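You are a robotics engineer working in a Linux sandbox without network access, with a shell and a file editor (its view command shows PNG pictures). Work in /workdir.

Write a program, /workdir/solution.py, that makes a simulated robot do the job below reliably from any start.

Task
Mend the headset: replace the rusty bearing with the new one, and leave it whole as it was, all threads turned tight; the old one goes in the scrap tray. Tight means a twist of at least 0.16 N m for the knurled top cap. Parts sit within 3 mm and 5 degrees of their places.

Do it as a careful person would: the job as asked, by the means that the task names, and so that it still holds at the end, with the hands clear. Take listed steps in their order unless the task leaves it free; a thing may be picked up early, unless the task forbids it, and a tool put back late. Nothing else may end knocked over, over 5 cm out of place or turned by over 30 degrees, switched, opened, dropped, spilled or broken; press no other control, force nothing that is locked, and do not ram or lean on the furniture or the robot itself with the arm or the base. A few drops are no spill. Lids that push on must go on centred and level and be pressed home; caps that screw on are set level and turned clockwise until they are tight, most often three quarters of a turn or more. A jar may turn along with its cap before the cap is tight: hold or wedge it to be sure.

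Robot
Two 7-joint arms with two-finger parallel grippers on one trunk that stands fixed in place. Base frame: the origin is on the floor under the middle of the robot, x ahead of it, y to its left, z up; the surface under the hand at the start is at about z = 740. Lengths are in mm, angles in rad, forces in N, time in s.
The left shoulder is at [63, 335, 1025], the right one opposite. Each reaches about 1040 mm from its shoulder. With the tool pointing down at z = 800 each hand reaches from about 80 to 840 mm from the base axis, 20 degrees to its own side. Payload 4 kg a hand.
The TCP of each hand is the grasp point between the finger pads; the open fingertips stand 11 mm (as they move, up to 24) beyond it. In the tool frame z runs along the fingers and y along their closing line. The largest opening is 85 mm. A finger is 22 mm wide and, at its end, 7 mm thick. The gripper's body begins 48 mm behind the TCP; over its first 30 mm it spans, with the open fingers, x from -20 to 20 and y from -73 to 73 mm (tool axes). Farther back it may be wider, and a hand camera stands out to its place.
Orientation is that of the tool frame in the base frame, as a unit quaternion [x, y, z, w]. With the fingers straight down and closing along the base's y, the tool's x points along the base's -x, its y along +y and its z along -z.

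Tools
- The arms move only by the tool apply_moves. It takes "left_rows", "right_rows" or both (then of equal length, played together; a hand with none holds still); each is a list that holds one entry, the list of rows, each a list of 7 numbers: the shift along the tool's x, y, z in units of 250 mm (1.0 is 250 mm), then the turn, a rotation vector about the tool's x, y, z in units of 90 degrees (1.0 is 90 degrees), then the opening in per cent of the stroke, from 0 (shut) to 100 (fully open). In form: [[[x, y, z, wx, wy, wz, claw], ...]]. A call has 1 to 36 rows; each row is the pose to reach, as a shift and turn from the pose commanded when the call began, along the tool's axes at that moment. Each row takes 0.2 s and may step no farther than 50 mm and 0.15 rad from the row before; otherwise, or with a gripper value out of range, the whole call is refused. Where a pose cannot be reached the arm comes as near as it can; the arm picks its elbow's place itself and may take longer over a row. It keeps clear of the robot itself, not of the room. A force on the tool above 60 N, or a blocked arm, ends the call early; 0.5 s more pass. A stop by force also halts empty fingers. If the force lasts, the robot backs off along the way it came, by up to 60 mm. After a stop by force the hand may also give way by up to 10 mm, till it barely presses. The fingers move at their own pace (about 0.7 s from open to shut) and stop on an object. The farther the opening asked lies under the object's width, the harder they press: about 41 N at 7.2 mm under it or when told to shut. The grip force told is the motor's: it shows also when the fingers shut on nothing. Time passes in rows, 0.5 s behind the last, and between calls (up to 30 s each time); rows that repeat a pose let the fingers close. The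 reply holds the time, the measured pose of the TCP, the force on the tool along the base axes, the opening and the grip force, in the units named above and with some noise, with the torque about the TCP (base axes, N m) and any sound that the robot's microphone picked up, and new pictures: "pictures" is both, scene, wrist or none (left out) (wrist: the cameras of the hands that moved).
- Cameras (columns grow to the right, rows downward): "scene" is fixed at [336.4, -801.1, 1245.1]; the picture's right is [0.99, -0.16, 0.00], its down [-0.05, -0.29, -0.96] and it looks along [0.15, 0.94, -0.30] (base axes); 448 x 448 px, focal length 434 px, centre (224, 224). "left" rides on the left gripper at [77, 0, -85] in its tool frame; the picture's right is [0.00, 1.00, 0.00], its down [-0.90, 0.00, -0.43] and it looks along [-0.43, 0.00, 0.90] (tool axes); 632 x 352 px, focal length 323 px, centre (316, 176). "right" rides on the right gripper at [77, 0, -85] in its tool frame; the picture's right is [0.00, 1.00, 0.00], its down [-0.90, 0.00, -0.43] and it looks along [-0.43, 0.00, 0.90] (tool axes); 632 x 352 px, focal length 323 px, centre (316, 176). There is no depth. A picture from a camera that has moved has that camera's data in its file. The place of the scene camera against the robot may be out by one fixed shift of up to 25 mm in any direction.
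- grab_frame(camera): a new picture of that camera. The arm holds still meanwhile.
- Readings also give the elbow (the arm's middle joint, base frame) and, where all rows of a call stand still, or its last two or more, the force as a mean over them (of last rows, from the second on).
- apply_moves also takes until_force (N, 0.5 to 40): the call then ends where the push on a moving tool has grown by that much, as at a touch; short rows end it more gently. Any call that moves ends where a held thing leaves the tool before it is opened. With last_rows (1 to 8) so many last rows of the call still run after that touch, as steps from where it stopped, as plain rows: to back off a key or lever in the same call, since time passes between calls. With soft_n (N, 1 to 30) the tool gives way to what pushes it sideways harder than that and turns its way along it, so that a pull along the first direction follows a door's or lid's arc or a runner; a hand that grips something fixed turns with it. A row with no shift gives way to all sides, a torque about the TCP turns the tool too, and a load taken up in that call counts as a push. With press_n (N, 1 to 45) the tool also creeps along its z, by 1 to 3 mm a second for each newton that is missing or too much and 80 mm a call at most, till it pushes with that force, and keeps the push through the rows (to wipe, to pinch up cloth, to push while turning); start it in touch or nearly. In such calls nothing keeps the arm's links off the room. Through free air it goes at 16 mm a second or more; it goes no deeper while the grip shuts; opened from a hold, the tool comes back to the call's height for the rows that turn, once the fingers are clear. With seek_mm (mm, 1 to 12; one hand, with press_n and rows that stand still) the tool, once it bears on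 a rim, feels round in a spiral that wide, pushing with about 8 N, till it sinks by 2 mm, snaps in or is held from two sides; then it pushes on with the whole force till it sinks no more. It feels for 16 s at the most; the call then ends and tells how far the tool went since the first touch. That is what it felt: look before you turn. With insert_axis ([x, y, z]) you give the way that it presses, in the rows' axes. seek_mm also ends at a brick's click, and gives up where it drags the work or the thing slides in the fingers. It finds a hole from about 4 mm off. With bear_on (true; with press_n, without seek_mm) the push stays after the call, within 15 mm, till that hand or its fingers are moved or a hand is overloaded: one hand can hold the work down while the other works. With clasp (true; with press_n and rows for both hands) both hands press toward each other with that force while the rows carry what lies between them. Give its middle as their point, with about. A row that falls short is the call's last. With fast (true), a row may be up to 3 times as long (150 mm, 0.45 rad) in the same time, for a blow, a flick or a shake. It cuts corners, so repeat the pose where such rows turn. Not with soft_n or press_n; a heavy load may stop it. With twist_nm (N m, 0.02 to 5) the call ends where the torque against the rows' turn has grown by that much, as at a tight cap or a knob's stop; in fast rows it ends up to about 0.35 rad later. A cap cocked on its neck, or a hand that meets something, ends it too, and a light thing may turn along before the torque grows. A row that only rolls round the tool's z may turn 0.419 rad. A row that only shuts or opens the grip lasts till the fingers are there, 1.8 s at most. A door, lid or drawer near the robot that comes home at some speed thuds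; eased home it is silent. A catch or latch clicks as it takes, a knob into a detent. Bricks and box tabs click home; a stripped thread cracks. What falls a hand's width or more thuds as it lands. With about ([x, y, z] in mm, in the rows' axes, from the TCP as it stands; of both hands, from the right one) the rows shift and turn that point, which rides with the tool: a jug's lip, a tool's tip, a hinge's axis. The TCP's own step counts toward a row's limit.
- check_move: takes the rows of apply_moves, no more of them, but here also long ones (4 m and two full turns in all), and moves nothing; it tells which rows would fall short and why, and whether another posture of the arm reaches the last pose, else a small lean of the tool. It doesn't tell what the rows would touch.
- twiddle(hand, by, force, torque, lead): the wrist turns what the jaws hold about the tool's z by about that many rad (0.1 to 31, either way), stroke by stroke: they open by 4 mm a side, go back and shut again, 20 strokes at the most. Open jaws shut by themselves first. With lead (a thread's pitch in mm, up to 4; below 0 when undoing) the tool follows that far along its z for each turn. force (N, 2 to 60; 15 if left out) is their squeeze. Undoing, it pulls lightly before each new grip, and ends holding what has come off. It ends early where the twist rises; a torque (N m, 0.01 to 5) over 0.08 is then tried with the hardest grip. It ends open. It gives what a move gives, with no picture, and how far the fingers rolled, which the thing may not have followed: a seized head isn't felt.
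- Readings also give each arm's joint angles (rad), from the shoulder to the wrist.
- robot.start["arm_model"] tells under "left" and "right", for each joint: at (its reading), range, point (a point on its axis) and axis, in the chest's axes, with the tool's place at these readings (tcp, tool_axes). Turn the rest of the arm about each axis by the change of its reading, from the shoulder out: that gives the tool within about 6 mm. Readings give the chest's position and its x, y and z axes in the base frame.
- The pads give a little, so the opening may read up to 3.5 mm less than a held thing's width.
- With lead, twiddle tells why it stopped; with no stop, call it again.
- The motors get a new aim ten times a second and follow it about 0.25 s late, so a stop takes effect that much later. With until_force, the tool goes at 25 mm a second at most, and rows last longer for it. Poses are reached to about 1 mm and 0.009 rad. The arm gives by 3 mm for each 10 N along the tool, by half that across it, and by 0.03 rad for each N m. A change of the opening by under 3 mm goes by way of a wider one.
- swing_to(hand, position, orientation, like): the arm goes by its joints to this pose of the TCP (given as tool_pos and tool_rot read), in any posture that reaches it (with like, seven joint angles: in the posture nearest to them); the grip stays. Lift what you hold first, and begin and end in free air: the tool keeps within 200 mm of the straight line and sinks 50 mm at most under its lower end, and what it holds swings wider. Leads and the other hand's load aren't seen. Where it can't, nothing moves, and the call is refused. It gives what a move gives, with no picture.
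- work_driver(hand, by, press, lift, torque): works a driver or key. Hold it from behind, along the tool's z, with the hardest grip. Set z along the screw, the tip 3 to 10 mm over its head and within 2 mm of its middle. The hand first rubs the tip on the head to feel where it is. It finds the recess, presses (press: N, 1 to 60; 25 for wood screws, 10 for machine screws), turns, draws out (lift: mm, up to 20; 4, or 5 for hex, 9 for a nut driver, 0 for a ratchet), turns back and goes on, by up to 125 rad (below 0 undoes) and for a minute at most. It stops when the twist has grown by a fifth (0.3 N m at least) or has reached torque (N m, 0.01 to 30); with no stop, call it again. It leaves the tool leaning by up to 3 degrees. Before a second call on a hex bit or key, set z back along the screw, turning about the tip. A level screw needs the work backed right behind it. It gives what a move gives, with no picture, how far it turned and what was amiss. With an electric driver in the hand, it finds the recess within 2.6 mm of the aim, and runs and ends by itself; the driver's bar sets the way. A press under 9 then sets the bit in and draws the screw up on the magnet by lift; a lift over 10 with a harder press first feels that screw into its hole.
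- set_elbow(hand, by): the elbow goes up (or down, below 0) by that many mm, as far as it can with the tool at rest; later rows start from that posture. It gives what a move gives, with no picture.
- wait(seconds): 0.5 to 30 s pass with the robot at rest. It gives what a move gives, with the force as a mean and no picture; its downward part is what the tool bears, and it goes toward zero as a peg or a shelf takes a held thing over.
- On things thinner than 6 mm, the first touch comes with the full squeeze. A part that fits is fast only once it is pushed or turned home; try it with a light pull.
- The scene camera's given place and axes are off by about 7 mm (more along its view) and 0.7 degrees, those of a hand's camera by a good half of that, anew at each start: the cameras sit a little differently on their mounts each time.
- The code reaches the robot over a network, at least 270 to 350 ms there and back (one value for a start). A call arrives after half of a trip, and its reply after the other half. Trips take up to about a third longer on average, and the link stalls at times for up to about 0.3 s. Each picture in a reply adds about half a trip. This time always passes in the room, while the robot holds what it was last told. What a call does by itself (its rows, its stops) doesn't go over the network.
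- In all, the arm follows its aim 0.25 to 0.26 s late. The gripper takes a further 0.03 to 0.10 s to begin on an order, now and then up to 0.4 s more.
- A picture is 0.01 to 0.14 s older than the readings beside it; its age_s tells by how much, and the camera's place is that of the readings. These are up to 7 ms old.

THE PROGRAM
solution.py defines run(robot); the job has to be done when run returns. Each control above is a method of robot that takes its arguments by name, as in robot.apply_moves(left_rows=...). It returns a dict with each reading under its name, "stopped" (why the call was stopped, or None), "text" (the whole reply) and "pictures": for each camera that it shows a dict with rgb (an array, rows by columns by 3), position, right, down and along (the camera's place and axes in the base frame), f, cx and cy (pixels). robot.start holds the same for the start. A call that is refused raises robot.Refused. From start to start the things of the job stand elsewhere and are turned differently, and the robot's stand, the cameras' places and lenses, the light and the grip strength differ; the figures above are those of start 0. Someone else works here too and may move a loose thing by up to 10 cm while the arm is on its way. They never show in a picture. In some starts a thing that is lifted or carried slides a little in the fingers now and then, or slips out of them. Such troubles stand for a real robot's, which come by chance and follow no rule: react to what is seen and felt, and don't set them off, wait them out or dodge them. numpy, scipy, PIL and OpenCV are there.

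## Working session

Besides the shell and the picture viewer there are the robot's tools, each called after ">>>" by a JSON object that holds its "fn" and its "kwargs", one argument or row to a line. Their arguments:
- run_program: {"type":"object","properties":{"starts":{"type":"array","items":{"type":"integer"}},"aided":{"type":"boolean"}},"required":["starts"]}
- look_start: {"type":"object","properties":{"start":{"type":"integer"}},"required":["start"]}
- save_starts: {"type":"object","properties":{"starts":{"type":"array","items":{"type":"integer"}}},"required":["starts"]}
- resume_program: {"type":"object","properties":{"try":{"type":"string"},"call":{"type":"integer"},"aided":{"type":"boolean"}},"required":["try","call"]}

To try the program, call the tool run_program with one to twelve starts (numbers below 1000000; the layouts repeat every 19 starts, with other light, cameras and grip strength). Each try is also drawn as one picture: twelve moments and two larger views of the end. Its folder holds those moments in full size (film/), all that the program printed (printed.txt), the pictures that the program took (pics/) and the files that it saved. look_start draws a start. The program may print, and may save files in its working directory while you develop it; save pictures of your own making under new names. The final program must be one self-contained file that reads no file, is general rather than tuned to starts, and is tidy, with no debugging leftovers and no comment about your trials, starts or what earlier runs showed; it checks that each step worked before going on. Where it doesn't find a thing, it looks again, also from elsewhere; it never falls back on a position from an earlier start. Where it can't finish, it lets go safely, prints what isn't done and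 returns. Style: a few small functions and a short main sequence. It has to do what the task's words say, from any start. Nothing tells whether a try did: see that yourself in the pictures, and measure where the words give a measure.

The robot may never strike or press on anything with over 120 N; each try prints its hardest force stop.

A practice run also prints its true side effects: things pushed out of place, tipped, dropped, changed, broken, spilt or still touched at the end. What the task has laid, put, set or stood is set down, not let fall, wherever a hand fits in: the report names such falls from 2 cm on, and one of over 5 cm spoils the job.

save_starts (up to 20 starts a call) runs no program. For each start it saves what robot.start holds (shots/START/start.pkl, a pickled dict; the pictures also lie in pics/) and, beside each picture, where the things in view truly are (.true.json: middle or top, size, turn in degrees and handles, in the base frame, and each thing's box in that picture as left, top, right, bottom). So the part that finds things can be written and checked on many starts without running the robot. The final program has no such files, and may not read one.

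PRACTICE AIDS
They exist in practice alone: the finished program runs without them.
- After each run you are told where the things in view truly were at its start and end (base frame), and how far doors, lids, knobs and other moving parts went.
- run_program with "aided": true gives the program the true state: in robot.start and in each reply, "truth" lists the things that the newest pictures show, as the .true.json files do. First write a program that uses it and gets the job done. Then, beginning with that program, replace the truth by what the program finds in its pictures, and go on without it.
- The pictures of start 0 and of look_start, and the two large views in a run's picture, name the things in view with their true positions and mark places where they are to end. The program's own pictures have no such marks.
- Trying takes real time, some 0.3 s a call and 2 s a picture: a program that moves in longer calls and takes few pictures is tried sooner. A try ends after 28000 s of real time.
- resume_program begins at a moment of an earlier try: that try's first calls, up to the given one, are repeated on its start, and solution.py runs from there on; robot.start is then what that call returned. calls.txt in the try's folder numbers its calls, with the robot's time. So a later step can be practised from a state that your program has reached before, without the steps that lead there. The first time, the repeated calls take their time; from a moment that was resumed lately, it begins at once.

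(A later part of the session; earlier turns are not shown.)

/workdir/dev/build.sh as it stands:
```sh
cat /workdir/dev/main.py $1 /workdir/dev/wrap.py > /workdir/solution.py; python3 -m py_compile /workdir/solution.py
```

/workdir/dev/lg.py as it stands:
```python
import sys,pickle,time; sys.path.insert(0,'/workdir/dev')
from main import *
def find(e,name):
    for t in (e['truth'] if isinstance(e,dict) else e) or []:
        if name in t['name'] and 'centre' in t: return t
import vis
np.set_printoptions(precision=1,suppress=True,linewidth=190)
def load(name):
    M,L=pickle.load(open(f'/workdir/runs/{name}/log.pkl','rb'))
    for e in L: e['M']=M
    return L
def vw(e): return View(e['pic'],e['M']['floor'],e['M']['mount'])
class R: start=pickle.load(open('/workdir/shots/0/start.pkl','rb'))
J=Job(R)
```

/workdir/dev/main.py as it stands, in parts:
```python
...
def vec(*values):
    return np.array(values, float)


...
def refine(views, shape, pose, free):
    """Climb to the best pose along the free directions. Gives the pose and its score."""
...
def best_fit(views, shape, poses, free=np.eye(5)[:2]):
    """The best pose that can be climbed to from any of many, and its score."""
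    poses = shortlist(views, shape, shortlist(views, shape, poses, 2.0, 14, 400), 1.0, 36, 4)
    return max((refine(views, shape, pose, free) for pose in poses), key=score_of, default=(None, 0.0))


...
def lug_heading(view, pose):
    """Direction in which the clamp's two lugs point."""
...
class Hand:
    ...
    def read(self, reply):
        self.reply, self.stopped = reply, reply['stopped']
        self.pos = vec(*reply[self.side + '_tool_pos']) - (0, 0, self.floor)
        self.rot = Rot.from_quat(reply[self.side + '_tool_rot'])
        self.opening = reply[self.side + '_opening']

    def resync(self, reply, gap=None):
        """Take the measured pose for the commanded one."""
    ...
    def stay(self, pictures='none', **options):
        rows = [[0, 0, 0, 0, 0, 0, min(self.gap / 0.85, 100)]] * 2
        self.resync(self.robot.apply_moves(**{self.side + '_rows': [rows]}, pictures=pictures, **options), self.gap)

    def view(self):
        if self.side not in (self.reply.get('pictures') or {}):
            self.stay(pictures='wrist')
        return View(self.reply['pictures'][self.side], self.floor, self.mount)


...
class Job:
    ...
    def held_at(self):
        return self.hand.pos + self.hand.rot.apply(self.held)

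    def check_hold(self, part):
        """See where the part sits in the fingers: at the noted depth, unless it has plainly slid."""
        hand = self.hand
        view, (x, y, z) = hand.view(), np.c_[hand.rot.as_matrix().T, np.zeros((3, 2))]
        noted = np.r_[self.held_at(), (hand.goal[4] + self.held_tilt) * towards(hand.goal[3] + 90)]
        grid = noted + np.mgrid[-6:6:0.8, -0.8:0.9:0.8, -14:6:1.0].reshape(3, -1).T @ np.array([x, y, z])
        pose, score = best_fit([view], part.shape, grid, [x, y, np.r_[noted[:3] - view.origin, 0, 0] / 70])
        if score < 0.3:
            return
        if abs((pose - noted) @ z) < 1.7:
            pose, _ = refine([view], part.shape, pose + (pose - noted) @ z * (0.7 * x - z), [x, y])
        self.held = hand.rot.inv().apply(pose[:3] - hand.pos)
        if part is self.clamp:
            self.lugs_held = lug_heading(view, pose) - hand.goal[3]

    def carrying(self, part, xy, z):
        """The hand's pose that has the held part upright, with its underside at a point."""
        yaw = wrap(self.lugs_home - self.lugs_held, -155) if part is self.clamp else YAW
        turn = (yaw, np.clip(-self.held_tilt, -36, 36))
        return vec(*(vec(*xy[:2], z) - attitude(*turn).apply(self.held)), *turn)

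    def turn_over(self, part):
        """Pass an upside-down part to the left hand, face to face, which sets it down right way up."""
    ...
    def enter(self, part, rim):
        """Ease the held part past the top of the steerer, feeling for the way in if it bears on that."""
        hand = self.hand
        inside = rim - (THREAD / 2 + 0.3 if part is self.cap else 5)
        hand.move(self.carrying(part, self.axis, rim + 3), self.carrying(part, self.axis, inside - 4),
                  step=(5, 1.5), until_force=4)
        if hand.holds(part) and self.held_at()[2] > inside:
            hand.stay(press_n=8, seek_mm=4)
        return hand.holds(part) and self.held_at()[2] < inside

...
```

```bash
cd /workdir; cat > dev/m.py <<'E'
from lg import *
KEY = {'top cap': 'top cap', 'clamp': 'clamp', 'orange spacer': 'orange', 'gold spacer': 'gold', 'dust cover': 'dust', 'compression ring': 'compression', 'rusty bearing': 'rusty', 'new bearing': 'new bearing'}
P={p.name:p for p in J.parts}
rows=[]
for run in ['021_start3','024_start0','024_start5','015_start1','015_start7','021_start5']:
    L=load(run)
    for i,e in enumerate(L):
        if not(e['opening'] and 30<e['opening']<46 and e['ctx'] and e['ctx'][-1].startswith(('put_on','set_down','enter'))): continue
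        name=e['ctx'][-1].split('(')[1].split(',')[0].rstrip(')'); t=find(e,KEY[name]); p=P[name]
        if not t or name=='clamp' or abs(e['opening']-p.width)>2.5: continue
        v=vw(e); rot=Rot.from_quat(e['rot']); pos=vec(*e['pos'])-(0,0,e['M']['floor'])
        x,y,z=np.c_[rot.as_matrix().T,np.zeros((3,2))]
        true=rot.inv().apply(vec(*t['centre'])-e['pos']); true[2]+=p.height/2-(5 if p is J.cap else 0)
        noted=np.r_[pos+rot.apply((0,0,true[2])),0,0]
        grid = noted + np.mgrid[-6:6:0.8, -0.8:0.9:0.8, -14:6:1.0].reshape(3, -1).T @ np.array([x, y, z])
        sight=np.r_[noted[:3] - v.origin, 0, 0] / 70
        pose, score = best_fit([v], p.shape, grid, [x, y, sight])
        til=np.r_[-x[:3]*p.height*np.radians(2),2*y[:2]]
        p2,s2=max((refine([v],p.shape,pose+k*til,[x,y,sight,til]) for k in (-2,0,2)),key=score_of)
        rows.append((name,run,i,'tilt',t['tilt'],rot.inv().apply(pose[:3]-pos)-true,round(score,2),'|',rot.inv().apply(p2[:3]-pos)-true,round(p2[3:]@y[:2],1),round(s2,2)))
for r in sorted(rows,key=lambda r:r[0]): print(*r)
E
python3 dev/m.py
```

```text
compression ring 021_start3 44 tilt 1 [ 0.1 -1.1  1.1] 0.72 | [-1.1 -1.   2.7] -3.1 0.73
compression ring 021_start3 45 tilt 1 [-0.4 -0.8  1.5] 0.7 | [-0.9 -0.8  2.2] -0.9 0.71
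compression ring 021_start3 46 tilt 5 [ 1.8 -1.  -1.7] 0.64 | [-0.9 -1.1  2. ] -7.2 0.73
compression ring 021_start3 47 tilt 10 [-1.9 -1.   5.2] 0.6 | [-0.9 -0.9  2.8] 7.6 0.7
compression ring 024_start0 38 tilt 1 [-0.5  1.1  0. ] 0.73 | [-1.9  1.1  2.1] -3.5 0.75
compression ring 024_start5 37 tilt 1 [-1.  -0.6 -0.3] 0.72 | [-2.  -0.5  0.8] -2.9 0.74
compression ring 015_start1 31 tilt 0 [-0.2  0.6  0. ] 0.7 | [-2.2  0.6  2.8] -4.4 0.73
compression ring 015_start7 32 tilt 0 [-0.7 -1.1  1.1] 0.7 | [-1.9 -1.   2.5] -3.1 0.71
compression ring 021_start5 43 tilt 0 [-1.7 -0.1 -0.1] 0.74 | [-2.3 -0.   0.6] -1.9 0.74
dust cover 021_start3 25 tilt 1 [ 0.3 -1.1 -0.3] 0.56 | [-0.7 -1.1  0.8] -2.4 0.6
dust cover 021_start3 50 tilt 0 [ 0.5 -0.8 -0.1] 0.74 | [-0.4 -0.8  0.9] -1.5 0.75
dust cover 021_start3 51 tilt 0 [ 0.6 -1.   0.5] 0.7 | [-0.3 -0.9  1.6] -2.0 0.71
dust cover 021_start3 52 tilt 0 [ 0.2 -0.7  0.2] 0.71 | [-0.5 -0.8  0.9] -1.2 0.71
dust cover 024_start0 25 tilt 1 [-1.2  0.8 -0.7] 0.54 | [-1.   0.8 -1. ] 0.4 0.54
dust cover 024_start0 41 tilt 0 [ 0.3  0.5 -1.6] 0.78 | [ 0.2  0.5 -1.4] -0.5 0.78
dust cover 024_start5 25 tilt 0 [ 0.3 -0.1 -0.9] 0.57 | [-0.6  0.   0. ] -1.6 0.59
dust cover 024_start5 40 tilt 1 [-1.  -0.3 -0.9] 0.77 | [-1.  -0.3 -0.9] 0.1 0.77
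dust cover 015_start1 20 tilt 1 [ 0.   1.  -0.1] 0.52 | [ 0.4  1.  -0.5] 0.7 0.52
dust cover 015_start1 34 tilt 0 [ 0.9  0.4 -0.5] 0.75 | [0.3 0.3 0.1] -1.3 0.76
dust cover 015_start7 21 tilt 1 [-0.8 -0.4  0.1] 0.56 | [-0.9 -0.4  0.2] 0.1 0.56
dust cover 015_start7 35 tilt 0 [-0.4 -0.3 -0.2] 0.77 | [-0.6 -0.3  0.1] -0.6 0.77
dust cover 021_start5 25 tilt 1 [-0.7  0.2 -0.5] 0.59 | [-1.   0.2 -0.1] -0.6 0.6
dust cover 021_start5 46 tilt 0 [-0.7 -0.4 -0.2] 0.74 | [-0.5 -0.4 -0.4] 0.2 0.73
gold spacer 021_start3 55 tilt 0 [-0.4 -0.7  1.2] 0.55 | [-1.4 -0.8  2.5] -2.1 0.58
gold spacer 021_start3 58 tilt 0 [-0.6 -0.8  1.8] 0.56 | [-1.1 -0.7  2.4] -1.9 0.59
gold spacer 024_start0 44 tilt 1 [-0.4  0.7  0.9] 0.59 | [-1.2  0.8  1.8] -1.4 0.6
gold spacer 024_start5 43 tilt 0 [-0.9 -0.5 -0.1] 0.55 | [-1.8 -0.4  1.1] -1.9 0.57
gold spacer 015_start1 37 tilt 0 [ 0.3  0.7 -0.3] 0.61 | [-1.   0.7  1.3] -2.5 0.63
gold spacer 015_start7 38 tilt 1 [-1.1 -1.1  0.4] 0.59 | [-2.  -1.2  1.6] -1.9 0.6
gold spacer 021_start5 49 tilt 0 [-1.3 -0.3  0.6] 0.55 | [-2.  -0.3  1.4] -1.5 0.56
new bearing 021_start3 41 tilt 1 [ 0.1 -0.3  0.5] 0.66 | [-0.4 -0.3  0.8] -1.2 0.67
new bearing 024_start0 35 tilt 1 [0.  0.5 0.3] 0.66 | [-0.2  0.5  0.5] -0.4 0.66
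new bearing 024_start5 34 tilt 1 [-0.7 -0.3  0.3] 0.6 | [-1.3 -0.4  0.7] -1.5 0.6
new bearing 015_start1 28 tilt 2 [0.4 1.2 0.6] 0.63 | [-0.3  1.2  1.4] -1.2 0.63
new bearing 015_start7 29 tilt 1 [-0.9 -0.5  1.3] 0.61 | [-0.9 -0.5  1.3] -0.0 0.61
new bearing 021_start5 40 tilt 0 [-1.5 -0.2  0.2] 0.6 | [-1.8 -0.1  0.4] -0.2 0.6
orange spacer 021_start3 61 tilt 0 [-0.5 -0.7  1.1] 0.65 | [-1.4 -0.8  2.3] -2.4 0.67
orange spacer 021_start3 62 tilt 0 [-0.3 -0.7  1.8] 0.63 | [-1.2 -0.8  3. ] -3.0 0.65
orange spacer 021_start3 63 tilt 0 [-0.4 -1.2  1.2] 0.6 | [-2.  -1.2  3.1] -3.2 0.65
orange spacer 024_start0 52 tilt 0 [-0.8  0.7  0.6] 0.69 | [-2.1  0.7  2.1] -3.0 0.72
orange spacer 024_start5 46 tilt 1 [-1.6 -0.3  0.1] 0.65 | [-2.5 -0.1  1.3] -2.2 0.67
orange spacer 015_start1 40 tilt 0 [-0.6  0.7  0.9] 0.67 | [-1.9  0.7  2.4] -3.1 0.7
orange spacer 015_start7 41 tilt 0 [-1.1 -1.3  0.8] 0.64 | [-2.2 -1.4  2.2] -2.1 0.68
orange spacer 021_start5 52 tilt 0 [-1.8  0.1  0.1] 0.62 | [-2.9  0.   1.4] -2.6 0.64
orange spacer 021_start5 53 tilt 0 [-2.  -0.4  0.4] 0.58 | [-3.2 -0.4  1.9] -3.5 0.64
orange spacer 021_start5 54 tilt 0 [-1.9 -0.   0.5] 0.6 | [-2.7  0.   1.6] -2.9 0.64
orange spacer 021_start5 55 tilt 0 [-1.7  0.3  0.2] 0.61 | [-2.9  0.2  1.7] -3.2 0.65
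top cap 021_start3 16 tilt 0 [ 0.1 -0.7  0.3] 0.59 | [-0.6 -0.8  0.9] -0.9 0.6
top cap 021_start3 79 tilt 1 [ 0.3 -0.7  0.7] 0.52 | [-1.3 -0.7  2.2] -2.6 0.54
top cap 021_start3 80 tilt 1 [ 0.3 -1.8  0.3] 0.51 | [-0.8 -1.7  1.1] -2.2 0.53
top cap 024_start0 16 tilt 0 [ 0.1  0.3 -0.1] 0.63 | [-0.4  0.2  0.4] -0.9 0.63
top cap 024_start0 61 tilt 0 [-0.2  1.  -0.7] 0.57 | [-1.7  0.9  0.8] -1.9 0.58
top cap 024_start5 16 tilt 0 [ 0.1 -0.1 -0.8] 0.62 | [-0.5 -0.1 -0.4] -1.1 0.62
top cap 024_start5 52 tilt 1 [-1.2 -0.3  0.2] 0.56 | [-1.9 -0.3  0.8] -1.2 0.57
top cap 015_start1 11 tilt 0 [ 0.9  1.2 -0.2] 0.63 | [0.  1.2 0.6] -1.5 0.63
top cap 015_start1 46 tilt 1 [0.2 0.7 0.2] 0.57 | [-0.3  0.7  0.6] -0.7 0.58
top cap 015_start1 47 tilt 0 [ 0.7  0.8 -0.3] 0.63 | [0.  0.8 0.2] -1.2 0.64
top cap 015_start1 51 tilt 2 [ 0.8  1.3 -0.7] 0.56 | [ 0.7  1.3 -0.6] -0.1 0.56
top cap 015_start1 52 tilt 0 [ 0.6  0.5 -1.2] 0.62 | [-0.7  0.5 -0. ] -2.1 0.63
top cap 015_start1 56 tilt 1 [ 0.1  0.4 -0.7] 0.57 | [-0.3  0.4 -0.3] -0.6 0.57
top cap 015_start1 57 tilt 0 [ 0.7  0.8 -0.8] 0.62 | [-0.3  0.8  0.2] -1.6 0.62
top cap 015_start1 61 tilt 1 [ 0.7  0.7 -0.3] 0.57 | [0.2 0.8 0.1] -0.6 0.57
top cap 015_start1 62 tilt 0 [ 0.9  0.5 -0.2] 0.62 | [0.2 0.5 0.4] -1.5 0.62
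top cap 015_start1 66 tilt 1 [0.3 0.8 0.8] 0.55 | [-0.1  0.8  1. ] -0.7 0.55
top cap 015_start1 67 tilt 0 [ 0.2  1.1 -0.5] 0.63 | [-0.7  1.1  0.2] -1.7 0.64
top cap 015_start1 71 tilt 1 [ 0.9  1.  -0.4] 0.55 | [0.2 1.  0.3] -1.1 0.56
top cap 015_start7 12 tilt 0 [-1. -1.  1.] 0.65 | [-1.9 -1.   1.7] -1.1 0.65
top cap 015_start7 47 tilt 1 [-1.3 -1.7  1.3] 0.54 | [-1.5 -1.6  1.5] -0.2 0.54
top cap 015_start7 48 tilt 0 [-0.7 -1.5  0.4] 0.65 | [-1.4 -1.5  1. ] -0.7 0.65
top cap 015_start7 52 tilt 1 [-0.3 -1.1  0.6] 0.55 | [-0.9 -1.1  1.1] -0.9 0.55
top cap 021_start5 16 tilt 1 [-0.8  0.2 -0.6] 0.61 | [-1.2  0.2 -0.2] -0.6 0.61
```

```bash
cd /workdir; python3 - <<'E'
s=open('dev/main.py').read()
def rep(a,b,n=1):
    global s
    assert s.count(a)>=1,a
    if n==1: assert s.count(a)==1,a
    s=s.replace(a,b)
a=s.index("    def check_hold("); b=s.index("    def carrying(")
s=s[:a]+'''    def check_hold(self, part):
        """See where the part sits in the fingers: at the noted depth and tilt, unless it has plainly slid."""
        hand, shape = self.hand, part.shape
        view, (x, y, z) = hand.view(), np.c_[hand.rot.as_matrix().T, np.zeros((3, 2))]
        noted = np.r_[self.held_at(), (hand.goal[4] + self.held_tilt) * y[:2]]
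        sight, pivot = np.r_[noted[:3] - view.origin, 0, 0] / 70, np.r_[-x[:3] * part.height / 28, 2 * y[:2]]
        grid = noted + np.mgrid[-6:6:0.8, -0.8:0.9:0.8, -14:6:1.0].reshape(3, -1).T @ np.array([x, y, z])
        pose, score = best_fit([view], shape, grid, [x, y, sight])
        tilted = max((best_fit([view], shape, grid + k * pivot, [x, y, sight, pivot]) for k in (-7, -2.5, 2.5, 7)),
                     key=score_of)
        if tilted[1] > max(score + 0.055, 0.45):
            pose = tilted[0]
            self.held_tilt = pose[3:] @ y[:2] - hand.goal[4]
        elif score < 0.3:
            return
        elif abs((pose - noted) @ z) < 1.7:
            pose, _ = refine([view], shape, pose + (pose - noted) @ z * (0.7 * x - z), [x, y])
        self.held = hand.rot.inv().apply(pose[:3] - hand.pos)
        if part is self.clamp:
            self.lugs_held = lug_heading(view, pose) - hand.goal[3]

'''+s[b:]
rep("hand.stay(press_n=8, seek_mm=4)","hand.stay(press_n=8, seek_mm=4, insert_axis=hand.rot.inv().apply((0, 0, -1)).tolist())")
open('dev/main.py','w').write(s)
E
cat > dev/m.py <<'E'
from lg import *
KEY = {'top cap': 'top cap', 'clamp': 'clamp', 'orange spacer': 'orange', 'gold spacer': 'gold', 'dust cover': 'dust', 'compression ring': 'compression', 'rusty bearing': 'rusty', 'new bearing': 'new bearing'}
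P={p.name:p for p in J.parts}
rows=[]
for run in ['021_start3','024_start0','024_start5','015_start1','015_start7','021_start5']:
    L=load(run)
    for i,e in enumerate(L):
        if not(e['opening'] and 30<e['opening']<46 and e['ctx'] and e['ctx'][-1].startswith(('put_on','set_down','enter'))): continue
        name=e['ctx'][-1].split('(')[1].split(',')[0].rstrip(')'); t=find(e,KEY[name]); p=P[name]
        if not t or abs(e['opening']-p.width)>2.5: continue
        h=J.hand; h.floor=e['M']['floor']; h.mount=e['M']['mount']
        h.resync(dict(stopped=None,right_tool_pos=e['pos'],right_tool_rot=e['rot'],right_opening=e['opening'],pictures={'right':e['pic']}))
        true=h.rot.inv().apply(vec(*t['centre'])-e['pos']); true[2]+=p.height/2-(5 if p is J.cap else 0)
        J.held=vec(0,0,true[2]); J.held_tilt=0; t0=time.time(); J.check_hold(p)
        if J.held_tilt or t['tilt']>1: print(name,run,i,'true tilt',t['tilt'],J.held-true,round(J.held_tilt,1),round(time.time()-t0,1))
E
python3 dev/m.py
```

```text
compression ring 021_start3 46 true tilt 5 [-0.9 -1.1  2.1] -7.2 3.9
compression ring 021_start3 47 true tilt 10 [-0.9 -0.9  2.8] 7.4 3.6
clamp 021_start3 66 true tilt 5 [-8.1 -0.8 -0.5] -5.4 2.5
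clamp 021_start3 67 true tilt 5 [-7.9 -0.3 -1.5] -5.4 2.4
clamp 021_start3 68 true tilt 5 [-7.5 -0.7 -0.5] -5.4 2.4
clamp 021_start3 69 true tilt 5 [-8.  -0.7 -0.6] -5.2 2.3
clamp 021_start3 70 true tilt 4 [-7.1 -0.6 -1.3] -4.6 2.9
clamp 021_start3 71 true tilt 4 [-7.6 -0.4 -0.6] -4.9 2.6
clamp 021_start3 72 true tilt 4 [-7.5 -0.3 -0.5] -5.0 2.3
clamp 021_start3 73 true tilt 4 [-7.3 -0.5 -1.6] -4.7 2.5
clamp 024_start0 55 true tilt 4 [-6.5 -0.3 -1.5] -4.2 2.6
clamp 024_start5 49 true tilt 3 [-7.1  0.9 -1.1] -3.6 3.2
new bearing 015_start1 28 true tilt 2 [ 0.8  1.3 -0. ] 0 3.1
top cap 015_start1 51 true tilt 2 [0.2 1.1 0. ] 0 1.2
```

```bash
cd /workdir; cp dev/main.py dev/v3.py; sh dev/build.sh
```

```text
(no output)
```

>>> {"fn": "run_program", "kwargs": {
  "starts": [29,34,22]
}}

```text
start 29: the program ran to its end; ended at 881 s after 255 calls; force stops 0; side effects: none; picture: runs/025_start29/film.png
truly, at the start (base frame, mm): new bearing middle [316.0, -120.0, 765.0], turned -90.0 degrees; black dust cover middle [501.0, 10.0, 982.0], turned -90.0 degrees; gold steerer spacer middle [501.0, 10.0, 993.0], turned -90.0 degrees; orange steerer spacer middle [501.0, 10.0, 1003.0], turned -90.0 degrees; teal collar clamp middle [501.0, 17.0, 1019.0], turned -90.0 degrees; knurled top cap middle [501.0, 10.0, 1031.0], turned -90.0 degrees; rusty bearing middle [501.0, 10.0, 972.0], turned -90.0 degrees; scrap tray top [331.0, 350.0, 756.0], turned 90.0 degrees; purple scooter frame middle [501.0, 313.0, 890.0], turned -90.0 degrees; headset kit board middle [416.0, 180.0, 800.0], turned -90.0 degrees
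truly, at the end (base frame, mm): new bearing middle [501.0, 10.0, 972.0], turned -88.0 degrees; black dust cover middle [501.0, 10.0, 982.0], turned -88.0 degrees; gold steerer spacer middle [501.0, 11.0, 993.0], turned -87.0 degrees; orange steerer spacer middle [501.0, 11.0, 1003.0], turned -88.0 degrees; teal collar clamp middle [501.0, 17.0, 1019.0], turned -91.0 degrees; knurled top cap middle [501.0, 10.0, 1031.0], turned -90.0 degrees; rusty bearing middle [326.0, 332.0, 759.0], turned -89.0 degrees; scrap tray top [331.0, 349.0, 756.0], turned 90.0 degrees; purple scooter frame middle [501.0, 313.0, 890.0], turned -90.0 degrees
t 880.6 retries: examine(new bearing)=True

start 34: the program ran to its end; ended at 975 s after 301 calls; force stops 0; side effects: none; picture: runs/025_start34/film.png
truly, at the start (base frame, mm): new bearing middle [366.0, -320.0, 765.0], turned -90.0 degrees; black dust cover middle [551.0, -190.0, 982.0], turned -90.0 degrees; gold steerer spacer middle [551.0, -190.0, 993.0], turned -90.0 degrees; orange steerer spacer middle [551.0, -190.0, 1003.0], turned -90.0 degrees; teal collar clamp middle [551.0, -183.0, 1019.0], turned -90.0 degrees; knurled top cap middle [551.0, -190.0, 1031.0], turned -90.0 degrees; rusty bearing middle [551.0, -190.0, 972.0], turned -90.0 degrees; scrap tray top [381.0, 150.0, 756.0], turned 90.0 degrees; purple scooter frame middle [551.0, 113.0, 890.0], turned -90.0 degrees; scrap tray middle [381.0, 150.0, 764.0], turned -90.0 degrees; headset kit board middle [466.0, -20.0, 800.0], turned -90.0 degrees
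truly, at the end (base frame, mm): new bearing middle [551.0, -189.0, 972.0], turned -88.0 degrees; black dust cover middle [551.0, -190.0, 982.0], turned -89.0 degrees; gold steerer spacer middle [551.0, -190.0, 993.0], turned -85.0 degrees; orange steerer spacer middle [551.0, -190.0, 1003.0], turned -89.0 degrees; teal collar clamp middle [551.0, -183.0, 1019.0], turned -90.0 degrees; knurled top cap middle [551.0, -190.0, 1031.0], turned -88.0 degrees; rusty bearing middle [371.0, 137.0, 759.0], turned -90.0 degrees; scrap tray top [381.0, 150.0, 756.0], turned 90.0 degrees; purple scooter frame middle [551.0, 113.0, 890.0], turned -90.0 degrees
t 975.3 retries: examine(new bearing)=True pick_up(compression ring)@511 examine(compression ring)=False examine(compression ring)=True

start 22: the program ran to its end; ended at 864 s after 247 calls; force stops 0; side effects: none; picture: runs/025_start22/film.png
truly, at the start (base frame, mm): new bearing middle [466.0, -220.0, 765.0], turned -90.0 degrees; black dust cover middle [651.0, -90.0, 982.0], turned -90.0 degrees; gold steerer spacer middle [651.0, -90.0, 993.0], turned -90.0 degrees; orange steerer spacer middle [651.0, -90.0, 1003.0], turned -90.0 degrees; teal collar clamp middle [651.0, -83.0, 1019.0], turned -90.0 degrees; knurled top cap middle [651.0, -90.0, 1031.0], turned -90.0 degrees; rusty bearing middle [651.0, -90.0, 972.0], turned -90.0 degrees; scrap tray top [481.0, 250.0, 756.0], turned 90.0 degrees
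truly, at the end (base frame, mm): new bearing middle [651.0, -90.0, 972.0], turned -88.0 degrees; black dust cover middle [651.0, -89.0, 982.0], turned -90.0 degrees; gold steerer spacer middle [651.0, -90.0, 993.0], turned -90.0 degrees; orange steerer spacer middle [650.0, -90.0, 1003.0], turned -88.0 degrees; teal collar clamp middle [651.0, -84.0, 1019.0], turned -91.0 degrees; knurled top cap middle [651.0, -90.0, 1031.0], turned -88.0 degrees; rusty bearing middle [472.0, 236.0, 759.0], turned -90.0 degrees; scrap tray top [481.0, 250.0, 756.0], turned 90.0 degrees; purple scooter frame middle [651.0, 213.0, 890.0], turned -90.0 degrees
t 863.4 retries: examine(new bearing)=True
```

```bash
cd /workdir; sed -n '/bring(compression ring,put_on/,/put_on(compr/p' runs/025_start34/trace.txt | cut -c1-170 | head -70; for s in 29 34 22; do echo == $s; grep -E "seek_mm|held \[.*tilt -?[1-9]" runs/025_start$s/trace.txt | cut -c1-260; sed -n '/is_tight/,+4p' runs/025_start$s/trace.txt | cut -c1-220; grep -E "twidd.*by=9" runs/025_start$s/trace.txt | cut -c60-300; done
```

```text
> bring(compression ring,put_on)
 > pick_up(compression ring)
  > locate(compression ring)
   #143 t498.4    [369.4, -2.9, 72.3] [-20.0, -0.2] F 0.4  op 50.1   PIC35
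   < confirm = True
     pose [372.1, -4.1, -0.0, 0.0, 0.0] flipped False TRUE None
  #144 t499.9    [372.4, -4.4, 72.8] [-19.9, -0.1] F 0.9  op 50.1   
  #145 t502.7   until_f=8 [373.1, -4.6, 21.2] [-19.9, -0.1] F 1.0  op 50.1   
  #146 t503.9    [375.2, -4.7, 21.6] [-19.9, -0.2] F 1.5  op 50.1   
  #147 t505.1    [373.0, -3.7, 22.1] [-19.9, -0.2] F 0.9  op 50.1   
  #148 t506.3    [372.4, -4.0, 22.5] [-20.2, -0.1] F 0.4  op 50.1   
  #149 t507.7    [372.5, -3.7, 23.8] [-20.1, -0.1] F 3.0  op 25.3   
  #150 t509.1    [372.5, -4.5, 22.0] [-20.1, 0.1] F 0.6  op 49.1   
  #151 t510.6    [371.9, -4.6, 71.5] [-20.3, 0.1] F 0.6  op 49.1   
 < pick_up = False
 > pick_up(compression ring)
  > locate(compression ring)
   > examine(compression ring,[372.1, -4.1, -0.0, 0.0, 0.0])
    #152 t512.1    [354.1, -51.2, 99.0] [-19.8, 0.0] F 0.5  op 85.3   PIC36
    #153 t514.1    [391.0, 40.8, 100.0] [-19.9, -0.0] F 0.7  op 85.3   PIC37
    < triangulate((view,view),blue,where) = (None,0.00)
   < examine = False
     pose None flipped False TRUE None
   #154 t518.6    [401.0, -186.5, 242.8] [-19.9, 0.0] F 0.5  op 85.3   PIC38
   < guess = [434.0, 32.9, 0.0, 0.0, 0.0]
   > examine(compression ring,[434.0, 32.9, 0.0, 0.0, 0.0])
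    #155 t521.6    [416.8, -14.2, 99.1] [-19.9, 0.0] F 0.5  op 85.3   PIC39
    #156 t523.5    [448.7, 79.1, 97.7] [-19.9, 0.1] F 0.4  op 85.3   PIC40
    < triangulate((view,view),blue,where) = ([434.2, 32.7, 0.0, 0.0, 0.0],0.63)
   < examine = True
     pose [434.2, 32.7, 0.0, 0.0, 0.0] flipped False TRUE None
  #157 t532.8    [419.1, 35.4, 73.8] [-20.2, -14.5] F 0.8  op 49.2   
  #158 t535.7   until_f=8 [433.5, 34.6, 24.3] [-20.2, -15.1] F 0.2  op 49.2   
  #159 t536.9    [433.3, 34.7, 24.8] [-20.2, -15.2] F 0.7  op 49.2   
  #160 t538.1    [433.3, 34.8, 24.9] [-20.2, -15.2] F 0.5  op 49.2   
  #161 t539.3    [431.3, 33.9, 23.8] [-19.7, -15.0] F 1.4  op 49.2   
  #162 t540.5    [432.1, 33.5, 23.8] [-19.7, -15.0] F 0.9  op 49.2   
  #163 t541.9    [432.1, 33.6, 25.0] [-20.2, -15.2] F 2.7  op 35.3   
  #164 t543.3    [420.2, 37.5, 71.6] [-20.1, -15.0] F 1.0  op 35.3   
 < pick_up = True
 > park(compression ring)
  > set_down(compression ring,[371.9, -4.1],0)
   #165 t545.0    [369.5, -4.3, 44.5] [-20.1, -15.0] F 0.6  op 35.3   
   #166 t547.5   until_f=3 [369.7, -2.6, 25.3] [-19.6, -15.3] F 1.0  op 35.3 row 8 : TOUCH  
   #167 t548.9    [369.7, -2.7, 25.2] [-19.6, -15.3] F 0.4  op 47.6   
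   #168 t550.3    [370.3, -4.0, 75.7] [-19.6, -15.1] F 0.4  op 47.6   PIC41
   < confirm = True
     pose [371.9, -2.7, 0.0, 0.0, 0.0] flipped False TRUE None
  < set_down = True
 < park = True
 > pick_up(compression ring)
  > locate(compression ring)
   #169 t552.2    [372.4, -3.8, 71.6] [-20.1, 0.2] F 1.0  op 49.6   PIC42
   < confirm = True
     pose [372.0, -2.7, 0.0, 0.0, 0.0] flipped False TRUE None
  #170 t553.7    [372.3, -2.1, 72.8] [-20.1, 0.2] F 0.6  op 49.6   
  #171 t556.5   until_f=8 [371.7, -2.6, 21.8] [-20.1, 0.2] F 0.6  op 49.6   
  #172 t557.7    [371.6, -2.3, 22.2] [-20.2, 0.2] F 0.8  op 49.6   
  #173 t559.1    [371.1, -2.8, 23.0] [-20.2, 0.2] F 0.8  op 35.5   
  #174 t560.5    [373.8, -4.2, 72.4] [-20.1, 0.1] F 0.8  op 35.5   
 < pick_up = True
 > put_on(compression ring)
== 29
   #169 t601.6   press_n=8 seek_mm=4 insert_=[0.0, 0.0, 0.9999999999999999] [501.4, 10.0, 258.8] [-20.2, -0.1] F 7.6  op 35.7  ['the right tool went since the first touch: [1.0, 0.0, -0.3]'] 
   #182 t638.6   press_n=8 seek_mm=4 insert_=[0.00034782539165339, 0.001969011556198788, 0.9999980010034961] [500.2, 10.5, 268.7] [-20.0, -0.2] F 0.2  op 35.3 row 2 : it sank and bears again, or is held from two sides ['the right tool went since the first touc
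   #194 t673.8   press_n=8 seek_mm=4 insert_=[0.0056851029099645334, 0.0027725378723472355, 0.9999799961192471] [500.9, 9.0, 278.7] [-91.0, 0.3] F 0.3  op 37.9 row 2 : it sank and bears again, or is held from two sides ['the right tool went since the first tou
 > is_tight()
  #250 t873.8    [501.1, 10.0, 302.8] [-19.9, 0.2] F 3.8  op 36.0   
  #251 t875.0   twist_n=0.2 [501.0, 10.1, 302.8] [-21.7, 0.2] F 0.6 Tz -0.19 op 36.0 row 2 : the torque grew by the amount asked  
 < is_tight = True
 #252 t876.4    [501.0, 10.1, 302.8] [-21.2, 0.0] F 1.0  op 50.4   
que=0.24800000000000003 [501.0, 10.1, 305.7] [-198.9, -0.3] F 0.9  op 51.7  ['fingers rolled: 9.407', 'strokes: 4'] 
que=0.24800000000000003 [501.1, 10.4, 302.8] [-198.5, -0.3] F 0.9  op 53.1  ['fingers rolled: 9.407', 'strokes: 4'] 
que=0.24800000000000003 [500.8, 10.6, 304.0] [-138.6, -0.1] F 1.1  op 53.3 the twist at the wrist rose to the torque asked for ['fingers rolled: 6.196', 'strokes: 4'] 
== 34
   #206 t654.0   press_n=8 seek_mm=4 insert_=[0.003939377578342623, -0.0006918906812723592, 0.9999920012638007] [551.8, -189.9, 258.8] [-20.0, 0.1] F 0.7  op 35.5 row 2 : it sank and bears again, or is held from two sides ['the right tool went since the first 
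   #220 t707.1   press_n=8 seek_mm=4 insert_=[0.0032423496440311876, -0.004633641476488467, 0.9999840081398566] [551.8, -190.3, 268.1] [-21.6, -0.1] F 8.7  op 35.5  ['the right tool went since the first touch: [0.6, -0.5, -0.6]'] 
   #237 t763.2   press_n=8 seek_mm=4 insert_=[0.004245252349443085, -0.0014084154825673573, 0.9999899970491294] [552.5, -191.3, 278.2] [-90.5, 0.2] F 8.5  op 37.5  ['the right tool went since the first touch: [1.4, -0.8, 0.0]'] 
 > is_tight()
  #296 t967.5    [552.1, -190.0, 302.5] [-20.0, 0.1] F 2.6  op 36.2   
  #297 t968.6   twist_n=0.2 [552.3, -190.2, 302.5] [-21.8, 0.1] F 0.8 Tz -0.29 op 36.2 row 2 : the torque grew by the amount asked  
 < is_tight = True
 #298 t970.4    [552.2, -189.9, 303.5] [-21.3, 0.1] F 0.7  op 50.4   
que=0.24800000000000003 [551.5, -189.7, 305.0] [-198.6, -0.6] F 0.2  op 52.4  ['fingers rolled: 9.407', 'strokes: 4'] 
que=0.24800000000000003 [551.3, -189.4, 302.9] [-198.2, -0.2] F 0.9  op 52.5  ['fingers rolled: 9.407', 'strokes: 4'] 
que=0.24800000000000003 [551.1, -189.6, 303.4] [-138.3, 0.1] F 0.2  op 53.5 the twist at the wrist rose to the torque asked for ['fingers rolled: 6.074', 'strokes: 4'] 
== 22
 > is_tight()
  #242 t855.9    [649.7, -89.4, 303.0] [-20.1, 0.0] F 2.4  op 35.9   
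  #243 t857.0   twist_n=0.2 [650.1, -89.5, 303.0] [-21.1, 0.0] F 0.9 Tz -0.17 op 35.9 row 2 : the torque grew by the amount asked  
 < is_tight = True
 #244 t858.7    [650.1, -89.5, 303.0] [-21.1, 0.0] F 0.9  op 50.3   
que=0.24800000000000003 [650.8, -89.7, 306.3] [-198.6, -0.4] F 0.7  op 52.0  ['fingers rolled: 9.407', 'strokes: 4'] 
que=0.24800000000000003 [650.8, -89.8, 304.6] [-198.8, -0.3] F 0.3  op 53.1  ['fingers rolled: 9.407', 'strokes: 4'] 
que=0.24800000000000003 [650.9, -89.9, 302.0] [-140.1, -0.1] F 0.2  op 53.1 the twist at the wrist rose to the torque asked for ['fingers rolled: 5.917', 'strokes: 4'] 
```

View /workdir/runs/025_start29/film.png

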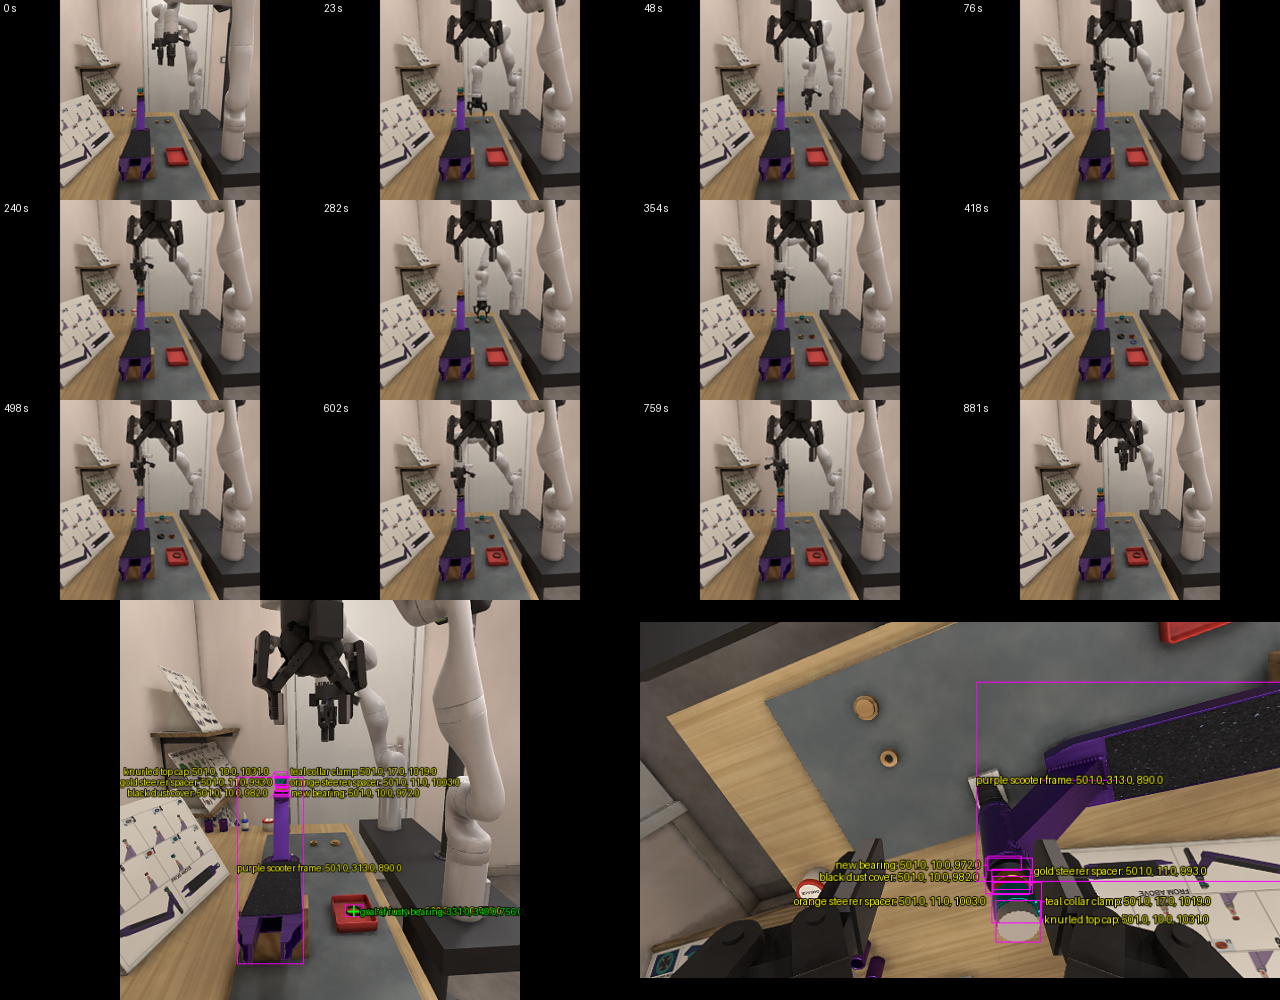

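```bash
cd /workdir; for s in 29 34; do echo == $s; grep -E -B3 -A5 "seek_mm" runs/025_start$s/trace.txt | sed -E 's/insert_=\[[^]]*\]//' | grep -v -E "^\s*[<>]" | cut -c1-150; done; sed -n '/tighten/,$p' runs/025_start22/trace.txt | grep -E "feel_top =|twid" | cut -c1-200;  sed -n '/unscrew/,/unscrew =/p' runs/025_start22/trace.txt | cut -c1-220
```

```text
== 29
    held [-0.3, -1.1, 23.3] tilt 0.00
   #168 t581.4   until_f=4 [500.6, 10.1, 296.5] [-20.0, 0.0] F 2.9  op 35.7 row 9 : TOUCH  
   #169 t601.6   press_n=8 seek_mm=4  [501.4, 10.0, 258.8] [-20.2, -0.1] F 7.6  op 35.7  ['the right tool went since the first touch: [1.0, 0.0, -0.3]
  #170 t603.5    [502.2, 8.0, 254.0] [-20.0, -0.2] F 1.3  op 49.6   
  #171 t605.1    [501.3, 10.9, 320.2] [-20.0, -0.2] F 0.9  op 49.6   
   #172 t606.3    [501.5, 9.4, 322.2] [-20.0, -0.2] F 0.8  op 32.4   PIC43
--
    held [-1.0, -1.2, 23.2] tilt 0.00
   #181 t634.2   until_f=4 [500.5, 10.8, 297.1] [-20.0, -0.0] F 0.5  op 35.3 row 11 : TOUCH  
   #182 t638.6   press_n=8 seek_mm=4  [500.2, 10.5, 268.7] [-20.0, -0.2] F 0.2  op 35.3 row 2 : it sank and bears again, or is held from two sides ['t
  #183 t640.0    [500.2, 10.5, 268.7] [-20.0, -0.2] F 0.5  op 49.6   
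  #184 t641.5    [500.0, 10.2, 320.4] [-20.0, -0.3] F 0.3  op 49.6   
   #185 t642.6    [500.4, 9.2, 321.6] [-19.9, 0.2] F 0.5  op 32.4   PIC46
--
    held [0.1, -0.1, 23.0] tilt 0.00
   #193 t670.5   until_f=4 [501.0, 10.0, 297.3] [-91.1, -0.3] F 1.7  op 37.9 row 9 : TOUCH  
   #194 t673.8   press_n=8 seek_mm=4  [500.9, 9.0, 278.7] [-91.0, 0.3] F 0.3  op 37.9 row 2 : it sank and bears again, or is held from two sides ['the
  #195 t675.3    [500.9, 9.0, 278.7] [-91.0, 0.3] F 1.1  op 52.7   
  #196 t676.6    [500.9, 9.2, 319.8] [-91.0, 0.3] F 0.8  op 52.7   
   #197 t677.9    [500.2, 9.4, 321.2] [-90.2, 0.2] F 1.0  op 32.8   PIC49
== 34
    held [-0.9, 0.1, 23.0] tilt 0.00
   #205 t648.4   until_f=4 [550.3, -190.4, 297.6] [-19.9, -0.2] F 0.2  op 35.5 row 11 : TOUCH  
   #206 t654.0   press_n=8 seek_mm=4  [551.8, -189.9, 258.8] [-20.0, 0.1] F 0.7  op 35.5 row 2 : it sank and bears again, or is held from two sides ['
  #207 t655.4    [552.6, -190.5, 258.5] [-20.0, 0.1] F 0.3  op 49.1   
  #208 t657.0    [549.6, -189.5, 318.4] [-20.0, -0.1] F 1.2  op 49.1   
   #209 t658.2    [550.2, -188.8, 321.2] [-20.0, -0.1] F 0.8  op 32.2   PIC50
--
    held [-0.2, 0.4, 23.2] tilt 0.00
   #219 t686.9   until_f=4 [550.9, -190.0, 296.6] [-20.0, -0.2] F 0.6  op 35.5 row 10 : TOUCH  
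   #220 t707.1   press_n=8 seek_mm=4  [551.8, -190.3, 268.1] [-21.6, -0.1] F 8.7  op 35.5  ['the right tool went since the first touch: [0.6, -0.5, -0
  #221 t708.9    [552.1, -190.1, 264.1] [-21.6, 0.0] F 0.9  op 49.2   
  #222 t710.3    [551.9, -191.8, 320.2] [-21.6, -0.1] F 0.3  op 49.5   
   #223 t711.5    [551.8, -190.4, 321.6] [-19.8, 0.1] F 1.0  op 32.4   PIC53
--
    held [0.9, 0.5, 22.6] tilt 0.00
   #236 t744.4   until_f=4 [551.6, -189.7, 297.5] [-89.8, -0.2] F 0.7  op 37.5 row 10 : TOUCH  
   #237 t763.2   press_n=8 seek_mm=4  [552.5, -191.3, 278.2] [-90.5, 0.2] F 8.5  op 37.5  ['the right tool went since the first touch: [1.4, -0.8, 0.0
  #238 t765.4    [553.7, -192.7, 272.9] [-90.4, -0.1] F 1.2  op 52.7   
  #239 t766.8    [551.1, -191.8, 320.1] [-90.4, 0.2] F 0.8  op 52.7   
   #240 t768.0    [552.0, -191.0, 322.2] [-90.4, 0.3] F 0.9  op 32.5   PIC57
 < feel_top = 294.48
 #211 t735.0  twidd hand=right by=9.4 lead=1.0 force=20 torque=0.24800000000000003 [650.8, -89.7, 306.3] [-198.6, -0.4] F 0.7  op 52.0  ['fingers rolled: 9.407', 'strokes: 4'] 
 < feel_top = 292.98
 #223 t791.3  twidd hand=right by=9.4 lead=1.0 force=20 torque=0.24800000000000003 [650.8, -89.8, 304.6] [-198.8, -0.3] F 0.3  op 53.1  ['fingers rolled: 9.407', 'strokes: 4'] 
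 < feel_top = 291.38
 #233 t839.5  twidd hand=right by=9.4 lead=1.0 force=20 torque=0.24800000000000003 [650.9, -89.9, 302.0] [-140.1, -0.1] F 0.2  op 53.1 the twist at the wrist rose to the torque asked for ['fingers rol
 < feel_top = 290.58
  > unscrew()
   #28 t137.7  twidd hand=right by=-9.4 lead=-1.0 force=30 [650.7, -90.0, 304.5] [-21.4, -0.0] F 0.7  op 52.1  ['fingers rolled: -9.407', 'strokes: 4'] 
   #29 t139.2    [649.8, -89.5, 302.4] [-19.9, -0.1] F 0.5  op 49.6   
   #30 t140.5    [650.2, -90.0, 301.3] [-19.9, -0.0] F 0.6  op 49.6   
   #31 t141.8    [649.0, -90.2, 301.9] [-19.9, -0.0] F 0.1  op 49.6   
   #32 t196.9  twidd hand=right by=-9.4 lead=-1.0 force=30 [650.8, -89.5, 304.2] [-21.5, -0.2] F 1.0  op 52.4  ['fingers rolled: -9.407', 'strokes: 4'] 
   #33 t198.4    [649.5, -89.5, 301.9] [-20.1, -0.1] F 1.3  op 50.5   
   #34 t235.3  twidd hand=right by=-9.4 lead=-1.0 force=30 [650.4, -89.2, 308.0] [0.0, -0.3] F 0.8  op 35.7 it has come off its thread and is still held ['fingers rolled: -6.632', 'strokes: 3'] 
  < unscrew = True
```

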